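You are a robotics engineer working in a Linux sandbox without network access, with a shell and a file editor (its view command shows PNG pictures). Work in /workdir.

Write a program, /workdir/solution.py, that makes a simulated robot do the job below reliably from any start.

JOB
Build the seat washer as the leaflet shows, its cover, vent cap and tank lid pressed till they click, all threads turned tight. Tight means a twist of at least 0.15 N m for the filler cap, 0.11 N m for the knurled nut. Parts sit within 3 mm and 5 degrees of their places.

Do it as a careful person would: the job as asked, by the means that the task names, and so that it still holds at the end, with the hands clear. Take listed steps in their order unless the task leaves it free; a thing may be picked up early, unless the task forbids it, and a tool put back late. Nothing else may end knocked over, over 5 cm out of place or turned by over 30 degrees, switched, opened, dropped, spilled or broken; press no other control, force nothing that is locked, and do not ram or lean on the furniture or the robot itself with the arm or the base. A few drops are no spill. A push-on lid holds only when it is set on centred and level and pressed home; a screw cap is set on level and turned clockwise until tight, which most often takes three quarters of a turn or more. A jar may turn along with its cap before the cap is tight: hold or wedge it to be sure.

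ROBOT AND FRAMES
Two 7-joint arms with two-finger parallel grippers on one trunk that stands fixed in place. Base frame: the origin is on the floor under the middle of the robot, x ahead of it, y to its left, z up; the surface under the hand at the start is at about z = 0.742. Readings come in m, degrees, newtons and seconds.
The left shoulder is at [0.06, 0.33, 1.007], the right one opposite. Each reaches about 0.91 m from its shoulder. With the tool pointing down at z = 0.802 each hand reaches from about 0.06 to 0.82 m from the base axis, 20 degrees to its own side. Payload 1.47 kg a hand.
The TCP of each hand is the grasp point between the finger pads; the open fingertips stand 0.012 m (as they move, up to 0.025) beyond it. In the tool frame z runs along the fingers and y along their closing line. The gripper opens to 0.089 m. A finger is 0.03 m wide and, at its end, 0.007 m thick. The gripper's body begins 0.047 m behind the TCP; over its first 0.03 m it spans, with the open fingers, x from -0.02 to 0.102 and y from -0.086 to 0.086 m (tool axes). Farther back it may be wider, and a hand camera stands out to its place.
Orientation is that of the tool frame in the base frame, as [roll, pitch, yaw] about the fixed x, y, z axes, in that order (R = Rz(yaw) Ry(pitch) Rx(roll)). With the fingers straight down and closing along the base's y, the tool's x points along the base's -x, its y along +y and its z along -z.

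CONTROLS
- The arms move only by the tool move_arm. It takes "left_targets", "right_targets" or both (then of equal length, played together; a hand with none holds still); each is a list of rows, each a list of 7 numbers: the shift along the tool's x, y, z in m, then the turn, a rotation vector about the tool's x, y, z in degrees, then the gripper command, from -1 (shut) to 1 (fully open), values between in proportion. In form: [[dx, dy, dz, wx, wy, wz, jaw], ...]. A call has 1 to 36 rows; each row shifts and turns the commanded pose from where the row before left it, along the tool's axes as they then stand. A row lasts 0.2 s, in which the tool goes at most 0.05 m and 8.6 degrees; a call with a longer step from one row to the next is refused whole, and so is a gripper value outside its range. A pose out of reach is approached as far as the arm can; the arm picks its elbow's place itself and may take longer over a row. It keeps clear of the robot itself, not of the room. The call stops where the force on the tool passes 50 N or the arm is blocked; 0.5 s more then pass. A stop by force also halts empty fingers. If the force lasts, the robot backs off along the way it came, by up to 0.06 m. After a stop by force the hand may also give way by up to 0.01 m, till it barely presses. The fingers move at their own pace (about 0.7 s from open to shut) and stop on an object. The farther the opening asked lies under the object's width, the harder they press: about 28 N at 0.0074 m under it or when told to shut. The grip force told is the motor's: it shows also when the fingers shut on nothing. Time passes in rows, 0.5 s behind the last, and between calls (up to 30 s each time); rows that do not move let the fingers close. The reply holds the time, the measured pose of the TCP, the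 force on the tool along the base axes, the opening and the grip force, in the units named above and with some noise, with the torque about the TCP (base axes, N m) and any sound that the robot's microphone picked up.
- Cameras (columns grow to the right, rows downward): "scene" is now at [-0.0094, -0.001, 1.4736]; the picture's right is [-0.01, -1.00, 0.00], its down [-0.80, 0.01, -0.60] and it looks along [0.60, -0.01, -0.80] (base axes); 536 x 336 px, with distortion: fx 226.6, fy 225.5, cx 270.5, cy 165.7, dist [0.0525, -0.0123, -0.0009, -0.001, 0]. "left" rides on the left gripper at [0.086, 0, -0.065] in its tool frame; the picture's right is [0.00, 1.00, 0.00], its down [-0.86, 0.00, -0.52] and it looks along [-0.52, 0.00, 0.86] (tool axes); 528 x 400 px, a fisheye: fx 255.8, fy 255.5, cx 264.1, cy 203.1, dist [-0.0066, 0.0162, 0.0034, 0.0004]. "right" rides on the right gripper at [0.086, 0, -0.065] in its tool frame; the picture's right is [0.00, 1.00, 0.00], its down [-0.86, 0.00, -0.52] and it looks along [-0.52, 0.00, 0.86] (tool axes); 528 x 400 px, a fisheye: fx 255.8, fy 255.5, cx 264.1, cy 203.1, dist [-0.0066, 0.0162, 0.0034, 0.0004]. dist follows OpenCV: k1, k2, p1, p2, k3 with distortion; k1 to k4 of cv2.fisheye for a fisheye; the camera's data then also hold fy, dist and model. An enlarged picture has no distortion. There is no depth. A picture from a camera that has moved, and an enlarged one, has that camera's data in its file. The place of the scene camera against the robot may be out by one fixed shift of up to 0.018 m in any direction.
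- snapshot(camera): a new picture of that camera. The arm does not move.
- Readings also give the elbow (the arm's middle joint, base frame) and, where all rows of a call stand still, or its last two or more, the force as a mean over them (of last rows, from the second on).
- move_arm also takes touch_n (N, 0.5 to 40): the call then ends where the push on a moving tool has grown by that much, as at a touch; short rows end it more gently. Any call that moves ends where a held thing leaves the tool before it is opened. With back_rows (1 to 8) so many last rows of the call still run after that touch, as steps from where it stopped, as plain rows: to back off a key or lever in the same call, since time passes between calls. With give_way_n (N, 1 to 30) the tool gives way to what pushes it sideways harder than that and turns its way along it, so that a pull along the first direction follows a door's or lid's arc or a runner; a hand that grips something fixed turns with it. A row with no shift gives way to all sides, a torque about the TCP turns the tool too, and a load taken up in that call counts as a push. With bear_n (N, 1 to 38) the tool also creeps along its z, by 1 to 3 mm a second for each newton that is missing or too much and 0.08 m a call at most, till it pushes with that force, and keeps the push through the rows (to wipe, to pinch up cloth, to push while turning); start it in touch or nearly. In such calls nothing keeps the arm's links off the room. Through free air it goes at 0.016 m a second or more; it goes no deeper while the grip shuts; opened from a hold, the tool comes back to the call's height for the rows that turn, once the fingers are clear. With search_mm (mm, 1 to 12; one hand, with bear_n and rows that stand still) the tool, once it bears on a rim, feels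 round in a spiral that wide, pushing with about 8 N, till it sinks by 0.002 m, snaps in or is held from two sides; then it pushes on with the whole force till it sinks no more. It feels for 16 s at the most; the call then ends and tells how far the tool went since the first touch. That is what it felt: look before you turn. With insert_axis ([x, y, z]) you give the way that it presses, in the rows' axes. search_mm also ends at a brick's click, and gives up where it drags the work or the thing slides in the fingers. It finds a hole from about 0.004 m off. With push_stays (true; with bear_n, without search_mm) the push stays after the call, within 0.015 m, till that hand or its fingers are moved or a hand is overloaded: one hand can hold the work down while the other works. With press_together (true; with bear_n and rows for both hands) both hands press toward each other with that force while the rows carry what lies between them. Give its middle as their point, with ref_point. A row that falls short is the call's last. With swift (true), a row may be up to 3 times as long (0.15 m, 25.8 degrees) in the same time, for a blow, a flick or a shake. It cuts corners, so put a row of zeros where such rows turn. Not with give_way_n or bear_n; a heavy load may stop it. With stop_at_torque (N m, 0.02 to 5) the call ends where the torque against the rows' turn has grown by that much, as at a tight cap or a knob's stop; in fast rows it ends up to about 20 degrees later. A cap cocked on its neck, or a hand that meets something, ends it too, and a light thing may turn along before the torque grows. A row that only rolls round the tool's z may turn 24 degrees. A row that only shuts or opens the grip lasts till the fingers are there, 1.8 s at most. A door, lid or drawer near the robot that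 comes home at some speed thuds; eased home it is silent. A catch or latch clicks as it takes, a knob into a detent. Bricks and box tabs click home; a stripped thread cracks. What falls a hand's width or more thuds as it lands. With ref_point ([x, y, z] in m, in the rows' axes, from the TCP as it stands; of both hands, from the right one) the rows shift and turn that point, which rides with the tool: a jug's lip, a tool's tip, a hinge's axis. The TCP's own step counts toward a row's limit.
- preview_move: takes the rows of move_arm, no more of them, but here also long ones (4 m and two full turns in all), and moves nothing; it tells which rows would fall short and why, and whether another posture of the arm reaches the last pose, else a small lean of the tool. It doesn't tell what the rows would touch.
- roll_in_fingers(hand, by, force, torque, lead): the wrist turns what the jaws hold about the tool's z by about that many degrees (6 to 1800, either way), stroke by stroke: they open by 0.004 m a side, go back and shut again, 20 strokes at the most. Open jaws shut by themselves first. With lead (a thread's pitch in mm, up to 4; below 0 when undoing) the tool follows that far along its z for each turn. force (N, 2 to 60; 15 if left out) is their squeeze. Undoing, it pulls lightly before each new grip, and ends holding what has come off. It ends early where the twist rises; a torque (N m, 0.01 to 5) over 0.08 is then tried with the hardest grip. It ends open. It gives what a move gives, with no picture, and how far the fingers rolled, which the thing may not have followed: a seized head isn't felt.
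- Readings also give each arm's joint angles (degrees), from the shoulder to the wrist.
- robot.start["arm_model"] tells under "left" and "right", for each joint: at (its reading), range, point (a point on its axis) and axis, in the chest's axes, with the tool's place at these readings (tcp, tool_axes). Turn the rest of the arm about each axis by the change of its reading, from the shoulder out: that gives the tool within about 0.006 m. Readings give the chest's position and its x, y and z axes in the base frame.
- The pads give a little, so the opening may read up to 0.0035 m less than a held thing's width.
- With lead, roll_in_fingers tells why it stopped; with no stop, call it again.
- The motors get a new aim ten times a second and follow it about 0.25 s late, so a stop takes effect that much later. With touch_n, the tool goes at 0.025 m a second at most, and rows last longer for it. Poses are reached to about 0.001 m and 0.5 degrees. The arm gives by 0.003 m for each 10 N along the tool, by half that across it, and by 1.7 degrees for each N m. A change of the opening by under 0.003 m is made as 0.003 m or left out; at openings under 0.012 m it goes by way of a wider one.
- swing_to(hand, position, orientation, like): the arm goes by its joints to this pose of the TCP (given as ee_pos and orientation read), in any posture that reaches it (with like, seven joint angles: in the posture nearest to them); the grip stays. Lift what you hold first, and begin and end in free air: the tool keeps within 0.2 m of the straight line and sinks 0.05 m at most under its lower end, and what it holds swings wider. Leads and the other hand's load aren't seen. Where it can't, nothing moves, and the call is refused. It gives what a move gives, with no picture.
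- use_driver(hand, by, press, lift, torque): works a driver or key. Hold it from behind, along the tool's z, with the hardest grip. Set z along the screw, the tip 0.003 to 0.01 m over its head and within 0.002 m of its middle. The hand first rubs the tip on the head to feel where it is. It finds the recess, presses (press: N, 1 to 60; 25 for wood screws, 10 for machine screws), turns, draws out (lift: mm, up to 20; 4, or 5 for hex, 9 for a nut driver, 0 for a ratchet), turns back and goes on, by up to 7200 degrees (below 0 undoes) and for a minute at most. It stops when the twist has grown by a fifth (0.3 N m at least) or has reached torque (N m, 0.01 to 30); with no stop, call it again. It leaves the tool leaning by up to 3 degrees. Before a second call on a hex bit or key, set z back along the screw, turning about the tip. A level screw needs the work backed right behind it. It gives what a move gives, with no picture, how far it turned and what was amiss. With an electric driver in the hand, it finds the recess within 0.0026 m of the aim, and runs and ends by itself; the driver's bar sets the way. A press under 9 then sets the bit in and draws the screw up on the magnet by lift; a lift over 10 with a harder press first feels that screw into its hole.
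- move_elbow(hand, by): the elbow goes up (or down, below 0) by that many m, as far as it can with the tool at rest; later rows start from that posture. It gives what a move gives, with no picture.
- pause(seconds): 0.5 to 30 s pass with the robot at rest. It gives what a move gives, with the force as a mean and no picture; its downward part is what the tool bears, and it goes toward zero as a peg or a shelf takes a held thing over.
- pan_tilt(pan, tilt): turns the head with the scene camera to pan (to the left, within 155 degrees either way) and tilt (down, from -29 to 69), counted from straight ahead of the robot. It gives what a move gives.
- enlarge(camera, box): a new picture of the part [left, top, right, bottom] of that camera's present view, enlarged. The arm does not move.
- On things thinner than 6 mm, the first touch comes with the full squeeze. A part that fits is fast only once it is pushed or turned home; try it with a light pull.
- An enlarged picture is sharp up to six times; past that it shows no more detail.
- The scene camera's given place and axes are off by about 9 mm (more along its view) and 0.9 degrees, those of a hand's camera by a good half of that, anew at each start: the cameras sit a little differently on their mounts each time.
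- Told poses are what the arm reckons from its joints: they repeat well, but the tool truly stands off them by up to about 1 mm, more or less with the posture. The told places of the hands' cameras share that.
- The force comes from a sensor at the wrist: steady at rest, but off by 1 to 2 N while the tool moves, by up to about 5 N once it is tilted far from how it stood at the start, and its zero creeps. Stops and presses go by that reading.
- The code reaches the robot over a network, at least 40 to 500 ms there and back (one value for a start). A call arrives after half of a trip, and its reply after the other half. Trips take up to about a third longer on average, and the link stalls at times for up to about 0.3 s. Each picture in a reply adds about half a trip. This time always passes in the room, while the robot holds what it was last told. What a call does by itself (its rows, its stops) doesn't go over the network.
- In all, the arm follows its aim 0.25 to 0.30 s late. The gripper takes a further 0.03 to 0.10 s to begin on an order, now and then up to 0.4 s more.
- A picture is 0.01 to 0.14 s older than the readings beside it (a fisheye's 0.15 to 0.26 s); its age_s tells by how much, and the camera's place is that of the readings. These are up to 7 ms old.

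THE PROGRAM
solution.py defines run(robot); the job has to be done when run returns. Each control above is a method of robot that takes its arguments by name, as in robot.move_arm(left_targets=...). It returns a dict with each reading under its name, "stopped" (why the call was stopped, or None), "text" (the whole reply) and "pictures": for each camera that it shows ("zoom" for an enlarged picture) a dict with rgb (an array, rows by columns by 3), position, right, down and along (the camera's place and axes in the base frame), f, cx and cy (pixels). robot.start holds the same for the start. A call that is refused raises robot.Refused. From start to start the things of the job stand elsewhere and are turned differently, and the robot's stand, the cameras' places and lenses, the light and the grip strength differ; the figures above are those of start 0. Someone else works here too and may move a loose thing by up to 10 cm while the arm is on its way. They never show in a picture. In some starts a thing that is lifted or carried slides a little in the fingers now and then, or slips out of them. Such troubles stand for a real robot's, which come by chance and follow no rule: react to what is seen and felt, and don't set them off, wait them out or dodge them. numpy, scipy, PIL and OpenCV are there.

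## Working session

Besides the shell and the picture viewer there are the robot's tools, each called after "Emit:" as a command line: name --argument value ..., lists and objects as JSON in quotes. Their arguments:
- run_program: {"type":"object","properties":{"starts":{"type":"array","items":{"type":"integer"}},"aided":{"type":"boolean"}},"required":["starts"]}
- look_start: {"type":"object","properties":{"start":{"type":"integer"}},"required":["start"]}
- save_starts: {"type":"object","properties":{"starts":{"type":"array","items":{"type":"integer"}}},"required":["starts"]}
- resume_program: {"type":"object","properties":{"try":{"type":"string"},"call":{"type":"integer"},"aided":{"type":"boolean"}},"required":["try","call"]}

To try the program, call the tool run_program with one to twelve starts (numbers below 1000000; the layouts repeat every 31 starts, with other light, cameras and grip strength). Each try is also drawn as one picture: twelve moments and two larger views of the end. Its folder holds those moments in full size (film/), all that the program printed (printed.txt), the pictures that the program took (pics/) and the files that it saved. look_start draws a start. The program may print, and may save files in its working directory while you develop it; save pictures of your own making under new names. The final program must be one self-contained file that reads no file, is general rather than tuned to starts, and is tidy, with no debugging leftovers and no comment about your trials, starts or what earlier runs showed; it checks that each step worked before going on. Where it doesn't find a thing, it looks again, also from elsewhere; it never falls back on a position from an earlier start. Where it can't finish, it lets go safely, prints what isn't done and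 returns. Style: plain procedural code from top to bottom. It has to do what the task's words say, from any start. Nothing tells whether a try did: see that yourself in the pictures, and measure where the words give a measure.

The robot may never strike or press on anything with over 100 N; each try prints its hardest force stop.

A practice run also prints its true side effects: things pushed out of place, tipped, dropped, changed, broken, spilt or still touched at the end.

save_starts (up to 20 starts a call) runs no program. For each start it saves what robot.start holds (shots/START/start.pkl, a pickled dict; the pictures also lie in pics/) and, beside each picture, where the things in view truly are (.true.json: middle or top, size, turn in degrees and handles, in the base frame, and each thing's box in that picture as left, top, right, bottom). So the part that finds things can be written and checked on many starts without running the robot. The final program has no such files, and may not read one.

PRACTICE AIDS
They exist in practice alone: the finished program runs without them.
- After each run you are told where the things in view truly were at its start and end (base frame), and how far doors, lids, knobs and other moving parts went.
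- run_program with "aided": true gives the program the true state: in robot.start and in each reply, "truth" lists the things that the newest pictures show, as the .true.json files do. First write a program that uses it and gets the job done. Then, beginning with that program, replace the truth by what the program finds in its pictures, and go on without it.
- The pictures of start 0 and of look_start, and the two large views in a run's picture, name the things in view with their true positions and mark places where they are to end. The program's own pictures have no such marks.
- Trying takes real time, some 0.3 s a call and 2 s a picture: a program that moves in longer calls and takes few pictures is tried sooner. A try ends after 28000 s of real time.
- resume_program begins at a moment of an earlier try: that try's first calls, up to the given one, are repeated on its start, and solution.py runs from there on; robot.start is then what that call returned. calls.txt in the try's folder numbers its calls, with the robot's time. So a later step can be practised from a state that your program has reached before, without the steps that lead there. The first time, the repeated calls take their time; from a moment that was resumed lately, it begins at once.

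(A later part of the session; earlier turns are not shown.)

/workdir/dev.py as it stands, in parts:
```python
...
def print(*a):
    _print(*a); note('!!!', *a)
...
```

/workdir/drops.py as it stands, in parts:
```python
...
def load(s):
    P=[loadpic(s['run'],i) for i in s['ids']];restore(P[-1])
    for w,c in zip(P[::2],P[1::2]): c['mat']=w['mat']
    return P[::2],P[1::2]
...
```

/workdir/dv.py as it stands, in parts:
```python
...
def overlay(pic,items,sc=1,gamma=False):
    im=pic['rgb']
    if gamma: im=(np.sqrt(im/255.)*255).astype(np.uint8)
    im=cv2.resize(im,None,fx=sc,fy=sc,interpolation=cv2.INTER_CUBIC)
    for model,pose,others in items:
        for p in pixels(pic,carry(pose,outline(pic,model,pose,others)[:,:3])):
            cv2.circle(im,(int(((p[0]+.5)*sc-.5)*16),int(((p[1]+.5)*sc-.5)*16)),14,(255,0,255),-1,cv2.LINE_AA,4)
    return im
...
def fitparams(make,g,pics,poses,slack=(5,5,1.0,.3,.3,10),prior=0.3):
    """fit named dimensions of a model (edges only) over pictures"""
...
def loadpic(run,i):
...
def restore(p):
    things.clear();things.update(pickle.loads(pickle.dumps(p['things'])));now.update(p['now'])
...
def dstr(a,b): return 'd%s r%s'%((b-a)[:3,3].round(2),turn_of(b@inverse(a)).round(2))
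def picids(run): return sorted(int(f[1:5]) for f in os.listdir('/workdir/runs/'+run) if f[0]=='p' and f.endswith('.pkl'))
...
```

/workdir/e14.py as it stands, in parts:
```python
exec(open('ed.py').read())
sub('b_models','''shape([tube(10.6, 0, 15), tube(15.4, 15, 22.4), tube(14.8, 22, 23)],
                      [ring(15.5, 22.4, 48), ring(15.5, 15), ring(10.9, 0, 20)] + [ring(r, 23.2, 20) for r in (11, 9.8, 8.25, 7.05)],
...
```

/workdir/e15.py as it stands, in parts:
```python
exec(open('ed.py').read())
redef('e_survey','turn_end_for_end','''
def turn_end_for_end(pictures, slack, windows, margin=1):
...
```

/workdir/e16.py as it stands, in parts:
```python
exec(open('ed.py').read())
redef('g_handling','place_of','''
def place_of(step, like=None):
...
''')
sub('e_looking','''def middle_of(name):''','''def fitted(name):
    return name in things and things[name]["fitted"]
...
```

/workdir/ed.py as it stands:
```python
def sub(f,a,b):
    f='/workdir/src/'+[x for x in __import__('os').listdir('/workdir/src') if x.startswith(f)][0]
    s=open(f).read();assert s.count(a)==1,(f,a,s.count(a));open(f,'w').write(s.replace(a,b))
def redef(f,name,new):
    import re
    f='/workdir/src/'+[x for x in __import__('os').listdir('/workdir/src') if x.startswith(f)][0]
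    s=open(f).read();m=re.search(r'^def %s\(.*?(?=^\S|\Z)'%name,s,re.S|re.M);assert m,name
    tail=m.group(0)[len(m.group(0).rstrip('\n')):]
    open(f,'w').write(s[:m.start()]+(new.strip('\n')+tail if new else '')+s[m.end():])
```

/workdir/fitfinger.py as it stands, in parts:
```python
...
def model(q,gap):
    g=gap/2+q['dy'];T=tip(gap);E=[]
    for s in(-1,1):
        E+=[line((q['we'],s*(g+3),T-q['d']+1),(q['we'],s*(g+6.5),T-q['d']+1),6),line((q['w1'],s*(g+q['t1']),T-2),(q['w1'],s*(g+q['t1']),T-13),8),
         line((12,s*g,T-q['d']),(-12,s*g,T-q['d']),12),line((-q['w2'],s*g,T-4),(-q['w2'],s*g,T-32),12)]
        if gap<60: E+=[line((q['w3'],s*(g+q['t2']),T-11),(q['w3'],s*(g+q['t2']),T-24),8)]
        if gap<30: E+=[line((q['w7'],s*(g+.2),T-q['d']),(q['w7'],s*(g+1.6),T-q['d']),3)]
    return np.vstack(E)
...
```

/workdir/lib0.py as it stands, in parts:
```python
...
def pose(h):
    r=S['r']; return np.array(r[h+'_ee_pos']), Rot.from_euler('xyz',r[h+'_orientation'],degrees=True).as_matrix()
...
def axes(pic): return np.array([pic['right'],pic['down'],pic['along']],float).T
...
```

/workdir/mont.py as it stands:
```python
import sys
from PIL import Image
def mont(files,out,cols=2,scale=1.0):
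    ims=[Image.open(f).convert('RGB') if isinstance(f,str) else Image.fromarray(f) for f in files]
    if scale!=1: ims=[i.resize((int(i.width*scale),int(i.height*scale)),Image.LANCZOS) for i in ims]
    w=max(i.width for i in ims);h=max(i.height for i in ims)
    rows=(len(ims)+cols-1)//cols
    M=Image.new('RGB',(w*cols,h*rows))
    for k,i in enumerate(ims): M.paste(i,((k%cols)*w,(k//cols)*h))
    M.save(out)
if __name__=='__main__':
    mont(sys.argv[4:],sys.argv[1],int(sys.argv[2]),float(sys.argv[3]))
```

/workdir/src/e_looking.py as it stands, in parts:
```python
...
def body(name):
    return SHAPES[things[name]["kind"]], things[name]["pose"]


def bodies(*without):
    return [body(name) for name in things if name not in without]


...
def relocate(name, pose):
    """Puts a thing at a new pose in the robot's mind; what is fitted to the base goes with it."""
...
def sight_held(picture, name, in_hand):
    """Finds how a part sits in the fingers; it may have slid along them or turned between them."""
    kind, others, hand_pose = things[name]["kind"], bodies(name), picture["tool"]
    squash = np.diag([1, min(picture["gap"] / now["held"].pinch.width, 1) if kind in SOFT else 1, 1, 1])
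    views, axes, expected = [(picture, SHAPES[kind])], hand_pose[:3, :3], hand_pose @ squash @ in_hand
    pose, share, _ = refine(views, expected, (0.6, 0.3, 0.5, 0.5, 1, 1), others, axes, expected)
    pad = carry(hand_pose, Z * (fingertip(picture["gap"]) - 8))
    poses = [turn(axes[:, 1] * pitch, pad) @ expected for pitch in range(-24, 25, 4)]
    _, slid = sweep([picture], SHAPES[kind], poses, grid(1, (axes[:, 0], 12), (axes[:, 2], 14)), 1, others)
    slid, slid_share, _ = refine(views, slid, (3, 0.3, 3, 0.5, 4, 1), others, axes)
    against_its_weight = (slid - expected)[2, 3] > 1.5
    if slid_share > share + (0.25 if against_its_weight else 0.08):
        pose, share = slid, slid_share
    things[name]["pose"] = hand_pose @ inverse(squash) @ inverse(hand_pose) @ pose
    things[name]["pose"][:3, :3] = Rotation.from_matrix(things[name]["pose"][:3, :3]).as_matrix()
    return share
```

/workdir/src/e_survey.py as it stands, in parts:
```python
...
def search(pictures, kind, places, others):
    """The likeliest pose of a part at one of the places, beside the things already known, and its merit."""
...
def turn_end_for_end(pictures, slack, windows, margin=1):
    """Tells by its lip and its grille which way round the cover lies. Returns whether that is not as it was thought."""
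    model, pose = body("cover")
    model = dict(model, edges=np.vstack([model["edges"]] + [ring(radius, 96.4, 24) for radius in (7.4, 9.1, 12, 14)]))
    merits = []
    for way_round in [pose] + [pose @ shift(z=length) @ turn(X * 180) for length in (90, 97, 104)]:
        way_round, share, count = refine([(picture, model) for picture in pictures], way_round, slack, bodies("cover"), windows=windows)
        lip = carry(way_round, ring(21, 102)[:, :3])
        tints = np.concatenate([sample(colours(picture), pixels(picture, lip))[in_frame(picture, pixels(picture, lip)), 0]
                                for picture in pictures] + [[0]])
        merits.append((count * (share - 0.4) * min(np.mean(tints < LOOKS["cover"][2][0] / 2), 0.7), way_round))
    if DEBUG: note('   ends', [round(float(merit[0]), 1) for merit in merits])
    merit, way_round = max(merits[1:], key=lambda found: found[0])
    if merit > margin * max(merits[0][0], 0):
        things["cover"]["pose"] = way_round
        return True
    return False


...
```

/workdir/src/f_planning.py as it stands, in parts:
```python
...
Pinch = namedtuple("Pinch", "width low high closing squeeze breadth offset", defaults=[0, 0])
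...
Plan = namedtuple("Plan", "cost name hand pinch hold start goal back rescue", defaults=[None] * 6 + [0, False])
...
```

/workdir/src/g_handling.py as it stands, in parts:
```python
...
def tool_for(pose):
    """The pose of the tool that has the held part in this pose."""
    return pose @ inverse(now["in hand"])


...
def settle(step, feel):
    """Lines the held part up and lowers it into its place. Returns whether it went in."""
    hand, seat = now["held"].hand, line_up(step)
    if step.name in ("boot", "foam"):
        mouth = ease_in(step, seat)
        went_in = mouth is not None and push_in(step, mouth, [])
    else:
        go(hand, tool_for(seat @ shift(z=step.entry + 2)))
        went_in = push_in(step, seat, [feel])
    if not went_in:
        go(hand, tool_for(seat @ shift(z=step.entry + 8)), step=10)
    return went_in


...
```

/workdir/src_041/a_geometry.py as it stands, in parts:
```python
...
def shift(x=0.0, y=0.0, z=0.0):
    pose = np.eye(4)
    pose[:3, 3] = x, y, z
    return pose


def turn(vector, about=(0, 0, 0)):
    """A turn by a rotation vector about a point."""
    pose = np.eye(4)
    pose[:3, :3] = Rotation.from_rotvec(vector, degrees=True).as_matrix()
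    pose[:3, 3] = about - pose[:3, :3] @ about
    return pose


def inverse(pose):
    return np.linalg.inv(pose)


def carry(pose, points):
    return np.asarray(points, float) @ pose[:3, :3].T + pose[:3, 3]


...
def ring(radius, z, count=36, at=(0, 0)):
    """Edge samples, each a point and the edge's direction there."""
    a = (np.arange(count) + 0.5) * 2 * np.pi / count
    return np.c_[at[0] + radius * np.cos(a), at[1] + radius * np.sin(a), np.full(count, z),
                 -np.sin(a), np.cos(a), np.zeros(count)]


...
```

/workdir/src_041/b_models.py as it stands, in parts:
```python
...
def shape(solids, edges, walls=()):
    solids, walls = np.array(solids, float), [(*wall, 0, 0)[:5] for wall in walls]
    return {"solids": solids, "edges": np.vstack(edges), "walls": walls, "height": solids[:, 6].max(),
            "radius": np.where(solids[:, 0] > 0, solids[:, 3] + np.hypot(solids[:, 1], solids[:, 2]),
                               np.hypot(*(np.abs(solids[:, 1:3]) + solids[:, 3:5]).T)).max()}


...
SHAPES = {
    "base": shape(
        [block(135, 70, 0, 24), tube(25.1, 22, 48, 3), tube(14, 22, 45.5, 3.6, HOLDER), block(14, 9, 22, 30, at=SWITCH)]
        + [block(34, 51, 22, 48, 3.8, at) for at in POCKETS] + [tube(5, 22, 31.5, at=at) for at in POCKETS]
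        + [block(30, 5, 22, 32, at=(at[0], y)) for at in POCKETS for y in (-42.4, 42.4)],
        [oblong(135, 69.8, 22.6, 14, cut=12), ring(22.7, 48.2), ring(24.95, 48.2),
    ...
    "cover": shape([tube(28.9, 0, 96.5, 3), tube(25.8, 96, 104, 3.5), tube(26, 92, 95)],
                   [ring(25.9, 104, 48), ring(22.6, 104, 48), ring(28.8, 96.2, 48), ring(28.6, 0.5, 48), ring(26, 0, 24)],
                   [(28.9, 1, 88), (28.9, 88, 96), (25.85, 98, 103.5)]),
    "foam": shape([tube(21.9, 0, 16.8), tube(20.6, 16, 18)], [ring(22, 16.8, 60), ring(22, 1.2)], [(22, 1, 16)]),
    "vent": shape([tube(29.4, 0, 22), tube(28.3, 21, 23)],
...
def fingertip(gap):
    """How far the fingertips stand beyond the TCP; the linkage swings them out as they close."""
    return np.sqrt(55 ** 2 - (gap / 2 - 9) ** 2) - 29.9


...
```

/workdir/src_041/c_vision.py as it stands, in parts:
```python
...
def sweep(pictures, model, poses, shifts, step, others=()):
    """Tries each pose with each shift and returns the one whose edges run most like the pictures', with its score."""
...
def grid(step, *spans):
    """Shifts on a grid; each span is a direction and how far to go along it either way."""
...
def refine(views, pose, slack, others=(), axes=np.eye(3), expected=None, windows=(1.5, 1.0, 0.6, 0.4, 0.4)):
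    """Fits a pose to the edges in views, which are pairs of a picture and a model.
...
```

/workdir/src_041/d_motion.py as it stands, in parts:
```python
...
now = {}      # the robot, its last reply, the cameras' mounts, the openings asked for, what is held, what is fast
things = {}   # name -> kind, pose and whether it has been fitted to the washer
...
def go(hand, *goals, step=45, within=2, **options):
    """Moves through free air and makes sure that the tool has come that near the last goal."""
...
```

```bash
cd /workdir; export OMP_NUM_THREADS=1; cat ctx.py; python3 ctx.py 041_start17 "doesn't go in" 42 3 0 190; python3 ctx.py 041_start20 "can't reach" 14 3 0 200
```

```text
import sys,re
# ctx.py run pattern before after [nth] [width]
L=open('/workdir/runs/%s/log.txt'%sys.argv[1]).read().split('\n')
k=[i for i,l in enumerate(L) if re.search(sys.argv[2],l)][int(sys.argv[5]) if len(sys.argv)>5 else 0]
for l in L[max(k-int(sys.argv[3]),0):k+int(sys.argv[4])+1]:
    l=re.sub(r'\s+',' ',l);l=re.sub(r"J\[.*?\]|Tz \S+|'insert_axis': \[.*?\]|move_ | \((right|left) hand\)","",l).replace("'","").replace('[ ','[');print(l[:int(sys.argv[6]) if len(sys.argv)>6 else 150])
#233 553s R 11 {touch_n: 5} [504.8, -283.1, 831.1] F [0.3, 0.2, 0.1]  g 72.4 0.0  
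#234 picture right
 sight cover 0.79 d[0.06 0.72 1.04] r[0.27 0.27 -0.01] [444.94 -224.9 771.94] tilt 90.4 yaw 136.0
 ends [np.float64(52.7), np.float64(22.2), np.float64(45.5), np.float64(26.1)]
#235 558s R 15 {touch_n: 5} [505.2, -282.5, 778.6] F [0.2, 0.5, 0.3]  g 72.4 0.2  
#236 560s R 5 [505.3, -282.6, 778.7] F [0.2, 0.5, 0.5]  g 58.1 27.0 
#237 562s R 5 [505.1, -282.5, 809.2] F [0.0, 0.4, -0.7]  g 58.1 27.5 
#238 567s R 19 [635.0, -124.2, 965.4] F [0.3, 0.2, -0.7]  g 58.1 27.5  
#239 570s R 7 {touch_n: 5} [634.6, -123.9, 945.4] F [0.2, 0.0, -0.6]  g 58.1 27.4 
#240 picture right
 washer 0.97 97 d[-0.86 0.03 -0.2 ] r[0.02 0.06 0.03] [640.94 -122.58 741.8 ] tilt 0.1 yaw -91.3
 held cover 0.7 d[9.6 -1.09 31.04] r[0.08 17.61 0.87]
#241 573s R 5 [631.6, -124.6, 953.0] F [0.0, 0.0, -0.8]  g 58.1 27.5 
#242 575s R 23 {touch_n: 3} [631.9, -124.9, 941.8] F [0.0, 0.1, 0.6]  g 58.1 26.8  stopped in row 5: TOUCH 
#243 583s R 36 {bear_n: 10, } [632.4, -123.6, 941.1] F [-0.7, -0.7, 8.7]  g 58.1 27.6  
 pressed cover [d[1.44 1.55 77.18] r[0.2 -0.35 0. ]]
#244 601s R 36 {bear_n: 10, , search_mm: 3} [634.0, -123.6, 941.2] F [-1.5, 0.6, 7.2]  g 58.1 27.0  {the right tool went since the first touch: [0.0016, -0.0001, 0.0001]}
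 pressed cover [d[2.7 1.53 77.24] r[0.29 -0.12 0. ]]
#245 602s R 4 [631.3, -126.8, 952.6] F [0.3, 0.2, -0.4]  g 58.1 26.9 
#246 604s R 3 [631.8, -125.5, 958.2] F [0.2, 0.0, -0.7]  g 58.1 27.0 
#247 picture right
 washer 0.87 157 d[0.25 -0.01 0.18] r[-0.01 -0.01 -0.02] [641.2 -122.58 742.18] tilt 0.0 yaw -91.3
 held cover 0.67 d[0.29 -0.19 0.22] r[0.03 0.26 0.1 ]
#248 607s R 3 [632.1, -125.3, 952.7] F [0.0, 0.1, -0.5]  g 58.1 27.0 
#249 609s R 23 {touch_n: 3} [632.6, -124.5, 941.9] F [0.0, 0.1, 0.2]  g 58.1 27.2  stopped in row 5: TOUCH 
#250 617s R 36 {bear_n: 10, } [632.3, -124.3, 941.1] F [-0.6, -0.4, 9.1]  g 58.1 27.4  
 pressed cover [d[1.98 1.02 76.89] r[0.31 -0.84 0. ]]
#251 634s R 36 {bear_n: 10, , search_mm: 4} [632.6, -124.0, 941.2] F [-1.0, -0.7, 8.8]  g 58.1 27.2  {the right tool went since the first touch: [0.0003, 0.0002, 0.0001]}
 pressed cover [d[1.91 1.4 76.95] r[0.27 -0.64 0. ]]
#252 636s R 4 [631.2, -125.4, 952.7] F [0.3, 0.0, -0.1]  g 58.1 27.7 
#253 638s R 3 [631.5, -124.4, 958.1] F [0.1, 0.2, -0.5]  g 58.1 27.7 
#254 picture right
 washer 0.88 158 d[0.09 0.12 0.15] r[-0.01 -0.02 0.04] [641.28 -122.46 742.15] tilt 0.0 yaw -91.2
 held cover 0.68 d[-0.54 -0.15 -0.35] r[0.03 -0.38 0.11]
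#255 641s R 3 [631.8, -124.5, 951.8] F [0.0, 0.3, -0.2]  g 58.1 27.3 
#256 643s R 23 {touch_n: 3} [632.8, -123.8, 941.6] F [0.1, 0.2, 0.2]  g 58.1 27.9  stopped in row 5: TOUCH 
#257 651s R 36 {bear_n: 10, } [633.1, -123.3, 941.2] F [-2.4, -0.8, 10.1]  g 58.1 27.4  
 pressed cover [d[2.16 1.47 76.9 ] r[0.03 -0.51 -0. ]]
#258 668s R 36 {bear_n: 10, , search_mm: 5} [629.3, -117.9, 941.9] F [0.7, -2.2, 8.4]  g 58.1 27.3  {the right tool went since the first touch: [-0.0034, 0.0055, 0.0009]}
 pressed cover [d[-0.72 6.14 77.69] r[-0.41 -1.06 -0.01]]
#259 670s R 4 [629.5, -123.0, 951.4] F [0.4, 0.2, -0.7]  g 58.1 27.3 
#260 672s R 3 [632.2, -124.9, 958.2] F [0.1, 0.0, -0.9]  g 58.1 27.4 
!!! cover: it doesnt go in
#261 673s R 4 [632.5, -125.5, 987.8] F [0.2, 0.1, -0.7]  g 58.1 26.7 
#262 678s R 16 [514.9, -293.1, 988.0] F [0.3, 0.4, -0.5]  g 58.1 27.1  
#263 686s R 36 {touch_n: 5} [512.8, -292.9, 812.1] F [0.2, 0.8, -0.1]  g 58.1 26.8  
#245 486s R 3 [687.5, -92.3, 939.8] F [0.7, -0.5, 14.3]  g 58.1 27.7 
#246 488s R 24 {touch_n: 3} [687.7, -92.2, 940.0] F [0.1, -0.1, 1.9]  g 58.1 27.4  stopped in row 2: TOUCH 
#247 495s R 36 {bear_n: 10, } [689.1, -91.6, 939.7] F [0.6, 0.0, 9.2]  g 58.1 27.5  
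 pressed cover [d[3.99 1.57 91.52] r[0.7 -0.99 0. ]]
#248 512s R 36 {bear_n: 10, , search_mm: 3} [688.9, -93.2, 939.7] F [0.2, 1.4, 7.6]  g 58.1 28.0  {the right tool went since the first touch: [-0.0002, -0.0015, 0.0]}
 pressed cover [d[3.74 0.29 91.52] r[1. -0.94 0.01]]
#249 513s R 3 [687.1, -93.0, 940.8] F [1.7, 1.1, 5.1]  g 58.1 27.7 
#250 515s R 3 [686.2, -92.7, 941.2] F [1.8, 0.4, 4.5]  g 58.1 27.7 
#251 picture right
 washer 0.77 64 d[-0.05 0.04 0.33] r[-0.02 -0.02 0.13] [694.35 -90.14 742.33] tilt 0.0 yaw -90.0
 held cover 0.44 d[0.29 -0.67 0.6 ] r[0.03 0.38 0.42]
#252 517s R 3 [687.0, -92.6, 940.1] F [1.9, 1.0, 10.8]  g 58.1 28.1 
#253 518s R 3 [686.4, -91.6, 940.1] F [1.7, 1.1, 15.3]  g 58.1 27.7 
#254 519s R 3 [687.0, -92.4, 940.1] F [1.3, 0.7, 20.8]  g 58.1 28.1 
!!! cover: the arm cant reach there
#255 521s R 5 [683.6, -93.6, 955.1] F [0.3, 0.0, 0.2]  g 58.1 28.0 
#256 525s R 20 [611.6, -256.8, 970.2] F [0.3, -0.3, -0.2]  g 58.1 28.4  
#257 533s R 35 {touch_n: 5} [611.4, -258.7, 809.7] F [0.0, -0.1, 0.7]  g 58.1 28.3  
```

```bash
cd /workdir; for f in runs/03[4578]*/log.txt runs/041*/log.txt; do python3 - $f <<'EOF'
import sys,re
L=open(sys.argv[1]).read().split('\n')
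for i,l in enumerate(L):
    if l.startswith('!!!') and ("isn't where it was" in l or 'has been moved' in l):
        pl=[x for x in L[:i] if x.startswith('PLAN')][-1:];nx=[x for x in L[i:] if x.startswith('PLAN')][:1]
        g=lambda p: re.search(r'PLAN (.*?) (final|RELAY) (\d+).* from (\[.*?\])',p[0]).group(1,3,4) if p else None
        print(sys.argv[1].split('/')[1],l[4:40],g(pl),g(nx))
EOF
done | awk '!s[$1 $2 $3]++' | cut -c1-170
```

```text
034_start1 cap: it isn't where it was ('cap', '18', '[742. 142. 742.]') ('cap', '37', '[815. 135. 742.]')
034_start4 boot: it isn't where it was ('boot', '16', '[570. 191. 742.]') ('boot', '17', '[666. 202. 742.]')
034_start5 boot: it isn't where it was ('boot', '15', '[519. 120. 742.]') ('boot', '23', '[555.  54. 742.]')
034_start8 nozzle: it isn't where it was ('nozzle', '42', '[ 787. -193.  748.]') ('nozzle', '42', '[ 792. -199.  742.]')
034_start9 first seal: it isn't where it was ('first seal', '27', '[506. 161. 742.]') ('first seal', '27', '[543. 102. 742.]')
035_start11 first seal: it isn't where it was ('first seal', '34', '[646. 123. 776.]') ('first seal', '33', '[646. 123. 777.]')
035_start13 second seal: something has been move ('second seal', '28', '[572. 110. 742.]') ('second seal', '29', '[572. 110. 742.]')
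035_start14 first seal: something has been moved ('first seal', '36', '[627. 326. 742.]') ('first seal', '30', '[627. 326. 742.]')
035_start40 nut: it isn't where it was ('nut', '28', '[640. 200. 799.]') ('clean', '34', '[677. 328. 742.]')
037_start11 first seal: it isn't where it was ('first seal', '28', '[ 430. -208.  742.]') ('first seal', '29', '[ 457. -279.  742.]')
037_start12 first seal: it isn't where it was ('first seal', '28', '[ 453. -142.  742.]') ('first seal', '31', '[ 503. -114.  742.]')
037_start15 float: it isn't where it was ('float', '9', '[479. -79. 742.]') ('float', '9', '[452. -23. 742.]')
037_start35 vent: it isn't where it was ('vent', '16', '[ 492. -331.  742.]') ('vent', '10', '[ 464. -252.  742.]')
037_start6 cover: it isn't where it was ('cover', '29', '[483. -38. 771.]') ('cover', '19', '[484.  59. 771.]')
038_start45 boot: it isn't where it was ('boot', '15', '[553. 319. 742.]') ('boot', '17', '[608. 297. 742.]')
038_start46 vent: it isn't where it was ('vent', '12', '[ 422. -194.  742.]') ('vent', '12', '[ 443. -122.  742.]')
038_start65 first seal: it isn't where it was ('first seal', '29', '[810. 121. 742.]') ('first seal', '29', '[726. 129. 742.]')
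038_start67 foam: it isn't where it was ('foam', '17', '[ 485. -142.  742.]') ('foam', '18', '[521. -61. 742.]')
038_start70 waste: it isn't where it was ('waste', '25', '[ 597. -329.  774.]') ('waste', '25', '[ 597. -329.  772.]')
041_start23 impeller: it isn't where it was ('impeller', '20', '[507. 263. 742.]') ('impeller', '8', '[490. 203. 742.]')
041_start25 nut: it isn't where it was ('nut', '14', '[439. -44. 742.]') ('nut', '14', '[ 481. -116.  742.]')
```

```bash
cd /workdir; export OMP_NUM_THREADS=1; python3 ctx.py 041_start20 "#245 " 16 0 0 200; python3 - <<'EOF'
exec(open('dv.py').read())
ims=[]
for run,ids in (('041_start17',(240,247)),('041_start20',[i for i in picids('041_start20') if 238<i<252])):
  for i in ids:
    p=loadpic(run,i);restore(p)
    for n,T in p['marks']: things[n]['pose']=T
    ims.append(overlay(p,[(*body('cover'),bodies('cover'))],1,True))
mont(ims,'v.png',2,1)
EOF
```

```text
#233 picture right
#234 464s R 5 [607.1, -256.8, 872.0] F [0.4, -0.4, 0.2]  g 72.5 0.0 
#235 467s R 11 {touch_n: 5} [607.8, -256.8, 828.8] F [0.3, -0.1, 0.7]  g 72.5 0.0  
#236 picture right
 sight cover 0.76 d[1.92 -0.74 1.34] r[-0.38 -0.17 -0.4 ] [643.39 -332. 772.24] tilt 90.4 yaw -66.1
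 ends [np.float64(63.1), np.float64(27.8), np.float64(56.2), np.float64(24.1)]
#237 471s R 15 {touch_n: 5} [610.0, -257.2, 779.4] F [0.3, -0.3, 0.7]  g 72.5 0.1  
#238 473s R 5 [610.1, -257.1, 779.7] F [0.4, -0.1, 0.8]  g 57.7 26.6 
#239 475s R 5 [610.0, -256.6, 810.3] F [0.1, -0.1, -0.2]  g 58.1 27.3 
#240 480s R 22 [687.4, -91.9, 962.9] F [0.3, 0.2, -0.4]  g 58.1 28.0  
#241 482s R 7 {touch_n: 5} [687.7, -92.4, 942.4] F [0.4, 0.5, -0.2]  g 58.1 28.4 
#242 picture right
 washer 0.78 76 d[-0.13 0.31 0.44] r[-0.05 0.03 0. ] [694.4 -90.18 742.44] tilt 0.1 yaw -90.1
 held cover 0.46 d[0.08 0.22 0.29] r[-0.01 0.1 -0.13]
#243 484s R 3 [687.8, -92.0, 940.4] F [-0.2, -0.3, 5.0]  g 58.1 28.0 
#244 485s R 3 [687.4, -92.4, 939.8] F [-0.3, 0.0, 10.7]  g 58.1 27.8 
#245 486s R 3 [687.5, -92.3, 939.8] F [0.7, -0.5, 14.3]  g 58.1 27.7 
```

View /workdir/v.png

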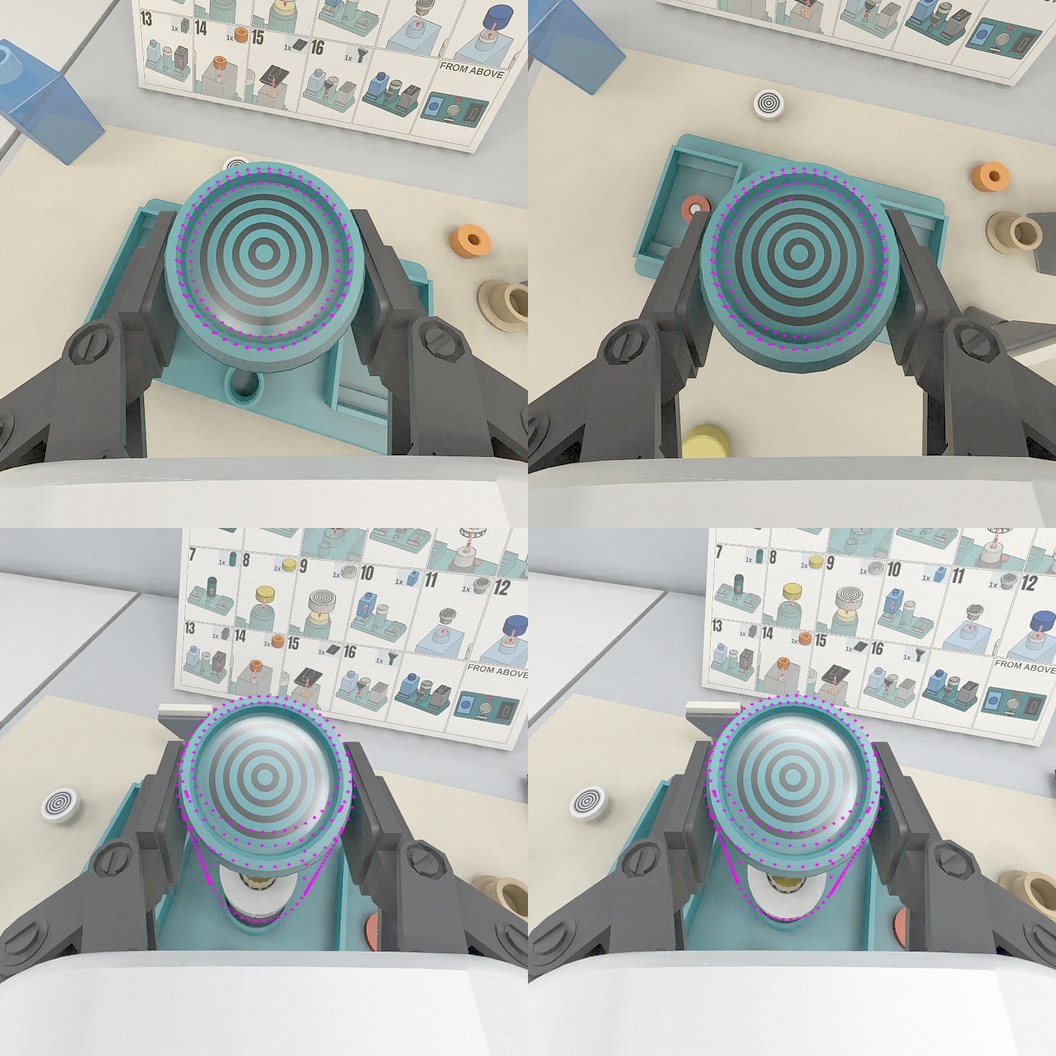

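```bash
cd /workdir; python3 - <<'EOF'
import re,glob,numpy as np
for f in sorted(glob.glob('runs/03[4578]*/log.txt')+glob.glob('runs/041*/log.txt')):
    L=open(f).read();o=[]
    for m in re.finditer(r'held ([a-z ]+?) ([\d.]+) d\[(.*?)\] r\[(.*?)\]',L):
        d=np.array(m.group(3).split(),float);r=np.array(m.group(4).split(),float)
        if np.linalg.norm(r)>3.5 or np.linalg.norm(d)>4 or float(m.group(2))<.55: o.append('%s:%s/x%.0f z%.0f/%.0f°'%(m.group(1)[:6],m.group(2),d[0],d[2],r[1]))
    sl=len(re.findall('slipped',L))
    if o or sl: print(f.split('/')[1],'slips',sl,' '.join(o[:8]))
EOF
```

```text
034_start1 slips 1 
034_start2 slips 0 cover:0.53/x0 z-0/0°
034_start6 slips 1 
034_start7 slips 2 
034_start9 slips 1 
035_start10 slips 0 second:0.87/x5 z-4/3° second:0.88/x5 z-5/3° second:0.87/x4 z-4/2°
035_start11 slips 1 
035_start12 slips 1 first :0.8/x-1 z-2/-4°
035_start31 slips 0 first :0.8/x5 z-5/2° first :0.83/x4 z-4/1° first :0.9/x4 z-3/1° first :0.88/x3 z-4/1° first :0.84/x5 z-4/2° second:0.45/x0 z0/1° second:0.42/x-0 z-0/-0°
035_start34 slips 1 boot:0.57/x2 z1/4°
035_start40 slips 1 
037_start11 slips 3 lid:0.83/x-2 z8/0°
037_start15 slips 0 nozzle:0.76/x-4 z-0/-2°
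037_start33 slips 0 nozzle:0.83/x-5 z-1/-3°
037_start34 slips 0 foam:0.78/x-2 z2/-13°
037_start35 slips 0 lid:0.76/x-5 z3/-3°
037_start37 slips 1 waste:0.83/x-2 z6/0° nozzle:0.76/x3 z8/3°
037_start40 slips 3 
037_start6 slips 2 
038_start41 slips 5 
038_start45 slips 0 nozzle:0.66/x0 z6/-1°
038_start46 slips 1 
038_start70 slips 1 
038_start93 slips 3 
038_start94 slips 1 
041_start17 slips 0 cover:0.7/x10 z31/18°
041_start18 slips 0 nozzle:0.83/x-4 z-1/-3°
041_start20 slips 0 cover:0.46/x0 z0/0° cover:0.44/x0 z1/0° cover:0.7/x15 z33/23°
041_start27 slips 0 nozzle:0.81/x-4 z-1/-3°
```

```bash
cd /workdir; export OMP_NUM_THREADS=1; cat > t63.py <<'EOF'
exec(open('dv.py').read())
import re
H=[]
for f in sorted(glob.glob('runs/03[578]*/log.txt')+glob.glob('runs/041*/log.txt')):
    L=open(f).read();run=f.split('/')[1]
    for m in re.finditer(r'#(\d+) picture \w+\n(?:   washer.*\n)?   held cover (\S+)',L): H.append((run,int(m.group(1)),float(m.group(2))))
pickle.dump(H,open('/tmp/heldc.pkl','wb'));print(len(H))
D=pickle.load(open('/tmp/ends.pkl','rb'));pics=[];poses=[]
for run,i,_ in [d for d in D[-14:] if not d[2] and d[0]!='041_start16']+[h for h in H[-22:] if h[2]>.72]:
    p=loadpic(run,i);pose=[T for n,T in p['marks'] if n=='cover'][0]
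    if (p['camera'][:3,3]-carry(pose,Z*104))@pose[:3,2]>30: pics.append(p);poses.append(pose)
print(len(pics))
M=SHAPES['cover']
make=lambda g: shape(M['solids'],[M['edges']]+[ring(g['r%d'%k],g['z'],24) for k in range(6)],[w[:3] for w in M['walls']])
g=dict(z=96.3,r0=7.4,r1=9.2,r2=12.1,r3=14.1,r4=16.8,r5=18.6)
g,poses=fitparams(make,g,pics,poses,slack=(.5,.5,.5,.3,.3,.3));print(g)
mont([overlay(p,[(make(g),T,[])],2,True)[200:800,230:830] for p,T in list(zip(pics,poses))[-3:]],'v.png',3,.8)
EOF
python3 t63.py
```

```text
49
14
{'z': 96.84, 'r0': 7.24, 'r1': 9.3, 'r2': 11.89, 'r3': 13.95, 'r4': 16.52, 'r5': 18.59}
```

View /workdir/v.png

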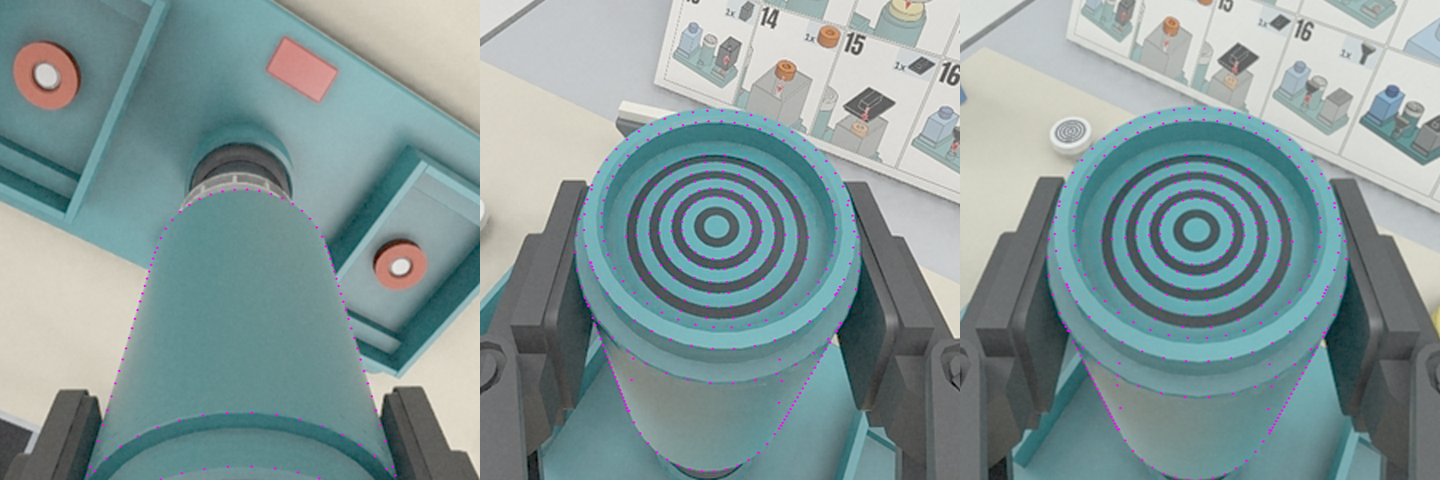

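```bash
cd /workdir; export OMP_NUM_THREADS=1; cat > e17.py <<'EOF'
exec(open('ed.py').read())
sub('b_models','''ring(28.6, 0.5, 48), ring(26, 0, 24)],
                   [(28.9''','''ring(28.6, 0.5, 48), ring(26, 0, 24)]
                   + [ring(r, 96.8, 16) for r in (18.6, 16.5, 13.95, 11.9, 9.3, 7.25)],
                   [(28.9''')
sub('e_survey','''    model = dict(model, edges=np.vstack([model["edges"]] + [ring(radius, 96.4, 24) for radius in (7.4, 9.1, 12, 14)]))
''','')
sub('e_looking','range(-24, 25, 4)','range(-32, 33, 4)')
sub('g_handling','''        go(hand, tool_for(seat @ shift(z=step.entry + 2)))
''','''        go(hand, tool_for(seat @ shift(z=step.entry + 2)), step=5, touch_n=5)
''')
EOF
python3 e17.py; cat > t64.py <<'EOF'
exec(open('dv.py').read())
H=pickle.load(open('/tmp/heldc.pkl','rb'))
for run,i,sh in H[int(sys.argv[1])::2]:
    p=loadpic(run,i);restore(p);old=[T for n,T in p['marks'] if n=='cover'][0]
    for n,T in p['marks']:
        if n=='base': relocate('base',T)
    h=now['held'];now['held']=Plan(*h[:9])._replace(pinch=Pinch(*h[3]))
    s=sight_held(p,'cover',now['in hand']);new=things['cover']['pose'];A=inverse(p['tool'])
    print(run,i,sh,'%.2f'%s,dstr(A@old,A@new),'total',dstr(now['in hand'],A@new))
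EOF
python3 t64.py 0 > /tmp/a0 & python3 t64.py 1 > /tmp/a1; wait; sort /tmp/a0 /tmp/a1 | sed 's/  */ /g' | cut -c1-150
```

```text
035_start10 305 0.69 0.65 d[ 0.02 -0.09 1.16] r[0.07 0.39 0. ] total d[-0.23 0.44 0.89] r[-0.2 0.27 0.01]
035_start13 264 0.64 0.72 d[-1.31 -0.42 -0.16] r[ 0.04 -0.53 0.3 ] total d[-0.19 0.22 -0.2 ] r[-0.02 -0.05 -0.12]
035_start14 250 0.89 0.89 d[0. 0. 0.] r[-0. 0. -0.] total d[ 0.34 0.45 -0.09] r[-0.06 -0.02 0.25]
035_start31 406 0.72 0.73 d[ 0.18 -0.14 1.45] r[ 0.1 0.72 -0. ] total d[0.13 0.19 1.43] r[-0.04 0.58 0. ]
035_start32 318 0.65 0.81 d[-0.81 0.96 0.54] r[-0.09 0.02 -0.64] total d[-1.55 0.42 0.24] r[-0.03 -0.29 -0.22]
035_start36 267 0.69 0.75 d[-0.62 0.05 0.21] r[-0. -0.07 -0.05] total d[ 0.4 0.09 -0.54] r[0.01 0.47 0.09]
035_start39 261 0.66 0.79 d[-0.07 0.06 0.91] r[-0.01 0.41 -0.05] total d[-0.66 -0.37 0.41] r[ 0.04 -0.06 0.28]
037_start11 329 0.56 0.72 d[-1.12 0.21 0.56] r[-0.04 -0.12 -0.27] total d[-0.42 -1.06 0.27] r[0.1 0.09 0.72]
037_start12 305 0.88 0.88 d[0. 0. 0.] r[-0. -0. -0.] total d[0.3 0.12 0.48] r[-0.02 0.25 0.07]
037_start15 249 0.86 0.86 d[0. 0. 0.] r[ 0. -0. 0.] total d[ 0.13 -0.19 0.69] r[ 0.05 0.04 -0.21]
037_start31 241 0.76 0.71 d[ 0.1 -0.1 1. ] r[ 0.09 0.44 -0. ] total d[-0.19 0.01 1.06] r[ 0.1 0.3 -0. ]
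037_start32 276 0.65 0.78 d[-1.02 0.2 0.53] r[-0.02 -0.07 -0.15] total d[-0.8 -0.34 -0.22] r[ 0.04 -0.68 0.31]
037_start33 238 0.65 0.73 d[ 0.14 -0. 0.17] r[ 0. 0.17 -0.03] total d[ 0.92 -0.27 -0.38] r[-0.01 0.03 0.2 ]
037_start33 255 0.61 0.74 d[-1.33 -0.81 -0.27] r[ 0.07 -0.59 0.45] total d[-0.01 -0.71 0.01] r[0.08 0.16 0.55]
037_start34 294 0.95 0.95 d[0. 0. 0.] r[-0. -0. -0.] total d[0.25 0.29 0.43] r[-0.05 -0.21 0.19]
037_start35 259 0.93 0.93 d[0. 0. 0.] r[-0. 0. -0.] total d[0.35 0.05 0.46] r[ 0.02 -0.47 -0.09]
037_start37 271 0.68 0.82 d[-0.86 0.14 0.6 ] r[-0.01 0.03 -0.1 ] total d[-1.11 -0.8 -0.07] r[ 0.07 -0.54 0.49]
037_start38 239 0.97 0.97 d[0. 0. 0.] r[ 0. -0. 0.] total d[-0.31 0.15 0.22] r[-0. -0.23 0.04]
037_start40 329 0.76 0.84 d[-0.87 0.01 0.24] r[-0. -0.12 -0.02] total d[ 0.19 0.08 -0.17] r[-0. 0.32 -0.02]
038_start41 313 0.69 0.70 d[-0.1 -0.07 0.95] r[ 0.05 0.33 -0. ] total d[ 0.33 -0.14 1.24] r[ 0.16 0.29 -0. ]
038_start42 270 0.6 0.71 d[-1.22 -1.5 -0.05] r[ 0.16 -0.4 1.05] total d[-0.07 -0.32 1.27] r[0.04 0.66 0.26]
038_start43 262 0.94 0.94 d[0. 0. 0.] r[-0. 0. -0.] total d[0.05 0.09 0.97] r[-0. -0.38 0.02]
038_start44 259 0.57 0.73 d[-1.12 -0.04 0.58] r[ 0. -0.11 0. ] total d[-0.57 -0.3 0.4 ] r[ 0.05 -0.03 0.31]
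038_start45 264 0.96 0.96 d[0. 0. 0.] r[ 0. -0. -0.] total d[-0.01 0.28 0.07] r[-0.04 -0.17 0.18]
038_start46 239 0.98 0.98 d[0. 0. 0.] r[ 0. -0. 0.] total d[0.35 0.24 0.58] r[-0.03 -0.11 0.12]
038_start65 319 0.92 0.92 d[0. 0. 0.] r[-0. 0. -0.] total d[ 0.4 0.33 -0.29] r[-0.05 0.82 0.21]
038_start67 261 0.72 0.82 d[-0.25 0.01 0.05] r[-0. -0.02 -0.02] total d[-0.33 0.07 -0.46] r[ 0.01 -0.17 0.08]
038_start70 240 0.63 0.77 d[-0.88 0.26 0.82] r[-0.03 0.11 -0.19] total d[-1.06 -0.32 -0.06] r[ 0.03 -0.45 0.18]
038_start93 238 0.73 0.78 d[ 0.01 0.01 -0.11] r[ 0.02 -0.04 -0. ] total d[ 0.2 0.46 -0.01] r[-0.24 0.54 0.02]
038_start94 276 0.62 0.75 d[-0.97 0.11 0.58] r[-0.01 -0.06 -0.08] total d[ 0.12 0.2 -0.31] r[-0.02 -0.05 -0.11]
038_start97 258 0.95 0.95 d[0. 0. 0.] r[ 0. -0. 0.] total d[0.62 0.12 0.21] r[ 0. -0.14 -0. ]
041_start17 240 0.7 0.72 d[ -8.9 0.14 -30.34] r[ 0.1 -17. -0.27] total d[ 0.69 -0.94 0.7 ] r[0.09 0.61 0.62]
041_start17 247 0.67 0.43 d[-0.5 0.16 -0.4 ] r[-0.03 -0.38 -0.12] total d[-0.2 -0.03 -0.18] r[-0. -0.12 -0.02]
041_start17 254 0.68 0.43 d[ 0.16 -0.06 0.16] r[0.01 0.13 0.04] total d[-0.37 -0.21 -0.19] r[ 0.04 -0.25 0.15]
041_start17 266 0.65 0.45 d[0.08 0.12 0.15] r[-0.03 0.08 -0.1 ] total d[ 0.02 -0.9 0.11] r[ 0.17 -0.06 0.62]
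041_start17 301 0.59 0.75 d[-0.9 -0.33 0.89] r[0.02 0.12 0.16] total d[-0.94 -0.93 0.72] r[ 0.1 -0. 0.66]
041_start18 263 0.72 0.79 d[-0.79 0.01 0.22] r[-0. -0.11 -0.05] total d[ 0.7 -0.27 -0.22] r[0.01 0.47 0.21]
041_start19 242 0.89 0.89 d[0. 0. 0.] r[ 0. -0. 0.] total d[ 0.45 -0.12 -0.48] r[ 0.04 0.19 -0.18]
041_start20 242 0.46 0.40 d[-0.2 0.13 0.03] r[-0. -0.04 -0.07] total d[-0.12 0.36 0.32] r[-0.01 0.06 -0.2 ]
041_start20 251 0.44 0.40 d[-0.18 1.05 -0.19] r[-0.05 -0.19 -0.66] total d[0.11 0.38 0.41] r[-0.02 0.2 -0.24]
041_start20 259 0.7 0.77 d[-0.41 0.09 0.72] r[-0.04 0.22 -0.2 ] total d[14.26 0.02 33.38] r[-0. 22.87 0.04]
041_start20 294 0.78 0.85 d[-0.76 -0.01 0.22] r[-0. -0.08 -0.01] total d[-0.87 0.05 -0.01] r[ 0. -0.2 0.05]
041_start21 249 0.55 0.70 d[-1.37 -0.65 0.24] r[ 0.05 -0.32 0.37] total d[-0.8 -0.64 0.36] r[ 0.07 -0.31 0.47]
041_start22 257 0.95 0.95 d[0. 0. 0.] r[ 0. -0. -0.] total d[ 0.2 -0.29 0.28] r[ 0.09 0.16 -0.36]
041_start23 287 0.63 0.83 d[-1.08 0.24 -0.34] r[-0.03 -0.5 -0.18] total d[-0.96 0.05 -0.48] r[-0.01 -0.66 -0.08]
041_start24 246 0.74 0.83 d[-0.86 0.05 0.19] r[-0. -0.13 -0.07] total d[-0.06 -0.09 -0.13] r[0.01 0.44 0.08]
041_start25 269 0.61 0.79 d[ 0.26 0.06 -0.06] r[-0. 0.01 -0.07] total d[ 0.55 0.09 -0.41] r[-0. 0.36 -0.01]
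041_start26 284 0.7 0.82 d[-0.99 -0.07 0.35] r[ 0. -0.09 0.02] total d[ 0.24 -0.12 -0.43] r[0.01 0.41 0.13]
041_start27 258 0.66 0.79 d[ 0.31 -0. -0.06] r[-0. 0.01 -0.02] total d[ 0.76 -0.21 -0.15] r[0.01 0.27 0.18]
```

```bash
cd /workdir; export OMP_NUM_THREADS=1; cat > t65.py <<'EOF'
exec(open('dv.py').read())
run='041_start20';ims=[]
for i in (242,251,259):
    p=loadpic(run,i);restore(p)
    h=now['held'];now['held']=Plan(*h[:9])._replace(pinch=Pinch(*h[3]))
    kind='cover';hand_pose=p['tool'];others=bodies('cover');views,axes,expected=[(p,SHAPES[kind])],hand_pose[:3,:3],hand_pose@now['in hand']
    pad = carry(hand_pose, Z * (fingertip(p["gap"]) - 8));R=[]
    for pitch in range(-8,41,4):
        sc,slid=sweep([p], SHAPES[kind], [turn(axes[:, 1] * pitch, pad) @ expected], grid(1, (axes[:, 0], 12), (axes[:, 2], 14)), 1, others)
        f,sh,n=refine(views, slid, (3, 0.3, 3, 0.5, 4, 1), others, axes);R.append((sh,f))
        print(i,pitch,'%.2f'%sc,'%.2f'%sh,n,dstr(now['in hand'],inverse(hand_pose)@f))
    ims.append(overlay(p,[(SHAPES[kind],max(R,key=lambda r:r[0])[1],others)],2,True)[200:800,230:830])
mont(ims,'v.png',3,.8)
EOF
python3 t65.py | sed 's/  */ /g'
```

```text
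242 -8 9.63 0.31 294 d[-9.98 -0.65 -8.67] r[ 0.04 -7.21 0.34]
242 -4 10.02 0.38 294 d[-13.24 0.67 2.3 ] r[-0.05 -3.65 -0.58]
242 0 10.25 0.40 297 d[-12.33 0.13 8.69] r[-0.02 -0.04 -0.24]
242 4 10.37 0.39 296 d[-8.77 -0.12 13.04] r[-0. 4.43 -0.08]
242 8 10.57 0.45 242 d[-6.14 -0.17 18.83] r[0.02 8.76 0.39]
242 12 10.74 0.42 239 d[-4.92 -0.65 24.49] r[ 0.01 11.7 0.3 ]
242 16 10.96 0.44 246 d[ 0.56 0.31 32.13] r[-0.01 16.91 -0.41]
242 20 10.71 0.48 245 d[ 3.17 0.99 36.2 ] r[ 0. 19.8 -0.94]
242 24 10.73 0.43 240 d[ 8.96 0.12 43.07] r[-0. 25.87 -0.16]
242 28 10.77 0.41 244 d[16.88 0.14 49.98] r[-0. 32.02 -0.15]
242 32 11.00 0.40 245 d[18.27 0.65 49.45] r[ 0.01 32.49 -0.43]
242 36 11.08 0.43 248 d[21.41 0.31 51.69] r[ 0.01 34.7 -0.29]
242 40 10.99 0.43 247 d[27.06 0.06 55.94] r[ 0.01 38.95 -0.37]
251 -8 9.69 0.31 293 d[-9.8 0.11 -9.29] r[-0.02 -7.42 -0.21]
251 -4 9.97 0.35 294 d[-10.53 0.25 -2.39] r[-0. -3.66 -0.01]
251 0 10.39 0.35 297 d[-10.87 0.16 5.75] r[-0.01 0.27 -0.19]
251 4 10.36 0.41 296 d[-8.78 0.82 14.18] r[-0.04 4.98 -0.64]
251 8 10.59 0.43 240 d[-4.25 -0.35 16.34] r[0.01 8.19 0.31]
251 12 10.73 0.46 241 d[-2.45 0.6 21.18] r[-0.01 10.94 -0.26]
251 16 10.98 0.42 246 d[-0.34 0.36 30.45] r[-0. 15.81 -0.43]
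251 20 10.64 0.39 245 d[ 3.81 1.18 37.95] r[-0.01 21.29 -1.02]
251 24 10.72 0.43 240 d[ 8.81 0.09 42.66] r[-0. 25.68 -0.12]
251 28 10.81 0.42 246 d[19.81 0.6 50.32] r[-0.02 33.51 -0.44]
251 32 11.00 0.40 245 d[18.29 0.61 49.22] r[ 0. 32.44 -0.43]
251 36 11.15 0.44 248 d[21.57 0.31 51.55] r[ 0.01 34.75 -0.3 ]
251 40 11.03 0.37 249 d[28.37 0.42 54.7 ] r[ 0.01 38.92 -0.43]
259 -8 9.36 0.39 294 d[-13.8 -0.36 -5.65] r[ 0.02 -8.44 0.15]
259 -4 9.74 0.34 295 d[-11.85 -0.43 4.81] r[ 0.03 -3.01 0.34]
259 0 10.03 0.38 297 d[-10.74 0.35 10.31] r[-0.01 0.51 -0.15]
259 4 10.63 0.41 294 d[-0.78 -0.03 7.45] r[-0. 4.01 -0.04]
259 8 10.62 0.42 297 d[-9.48 -0.26 25.21] r[0.02 8.08 0.49]
259 12 11.18 0.68 245 d[ 7.81 0.06 23.74] r[-0.01 15.93 -0. ]
259 16 11.65 0.72 248 d[10.23 -0.18 27.5 ] r[ 0.01 18.62 0.15]
259 20 11.68 0.76 247 d[12.52 0.16 31.23] r[-0. 21.19 -0.05]
259 24 11.73 0.77 244 d[14.26 0.02 33.38] r[-0. 22.87 0.04]
259 28 11.59 0.77 244 d[14.29 -0.07 33.42] r[-0. 22.9 0.1]
259 32 11.62 0.77 244 d[14.34 -0.14 33.48] r[-0.01 22.94 0.15]
259 36 11.33 0.60 247 d[29.19 -0.28 46.65] r[-0. 34.75 0.27]
259 40 10.93 0.49 243 d[34.5 -0.81 52.9 ] r[ 0. 40.09 0.79]
```

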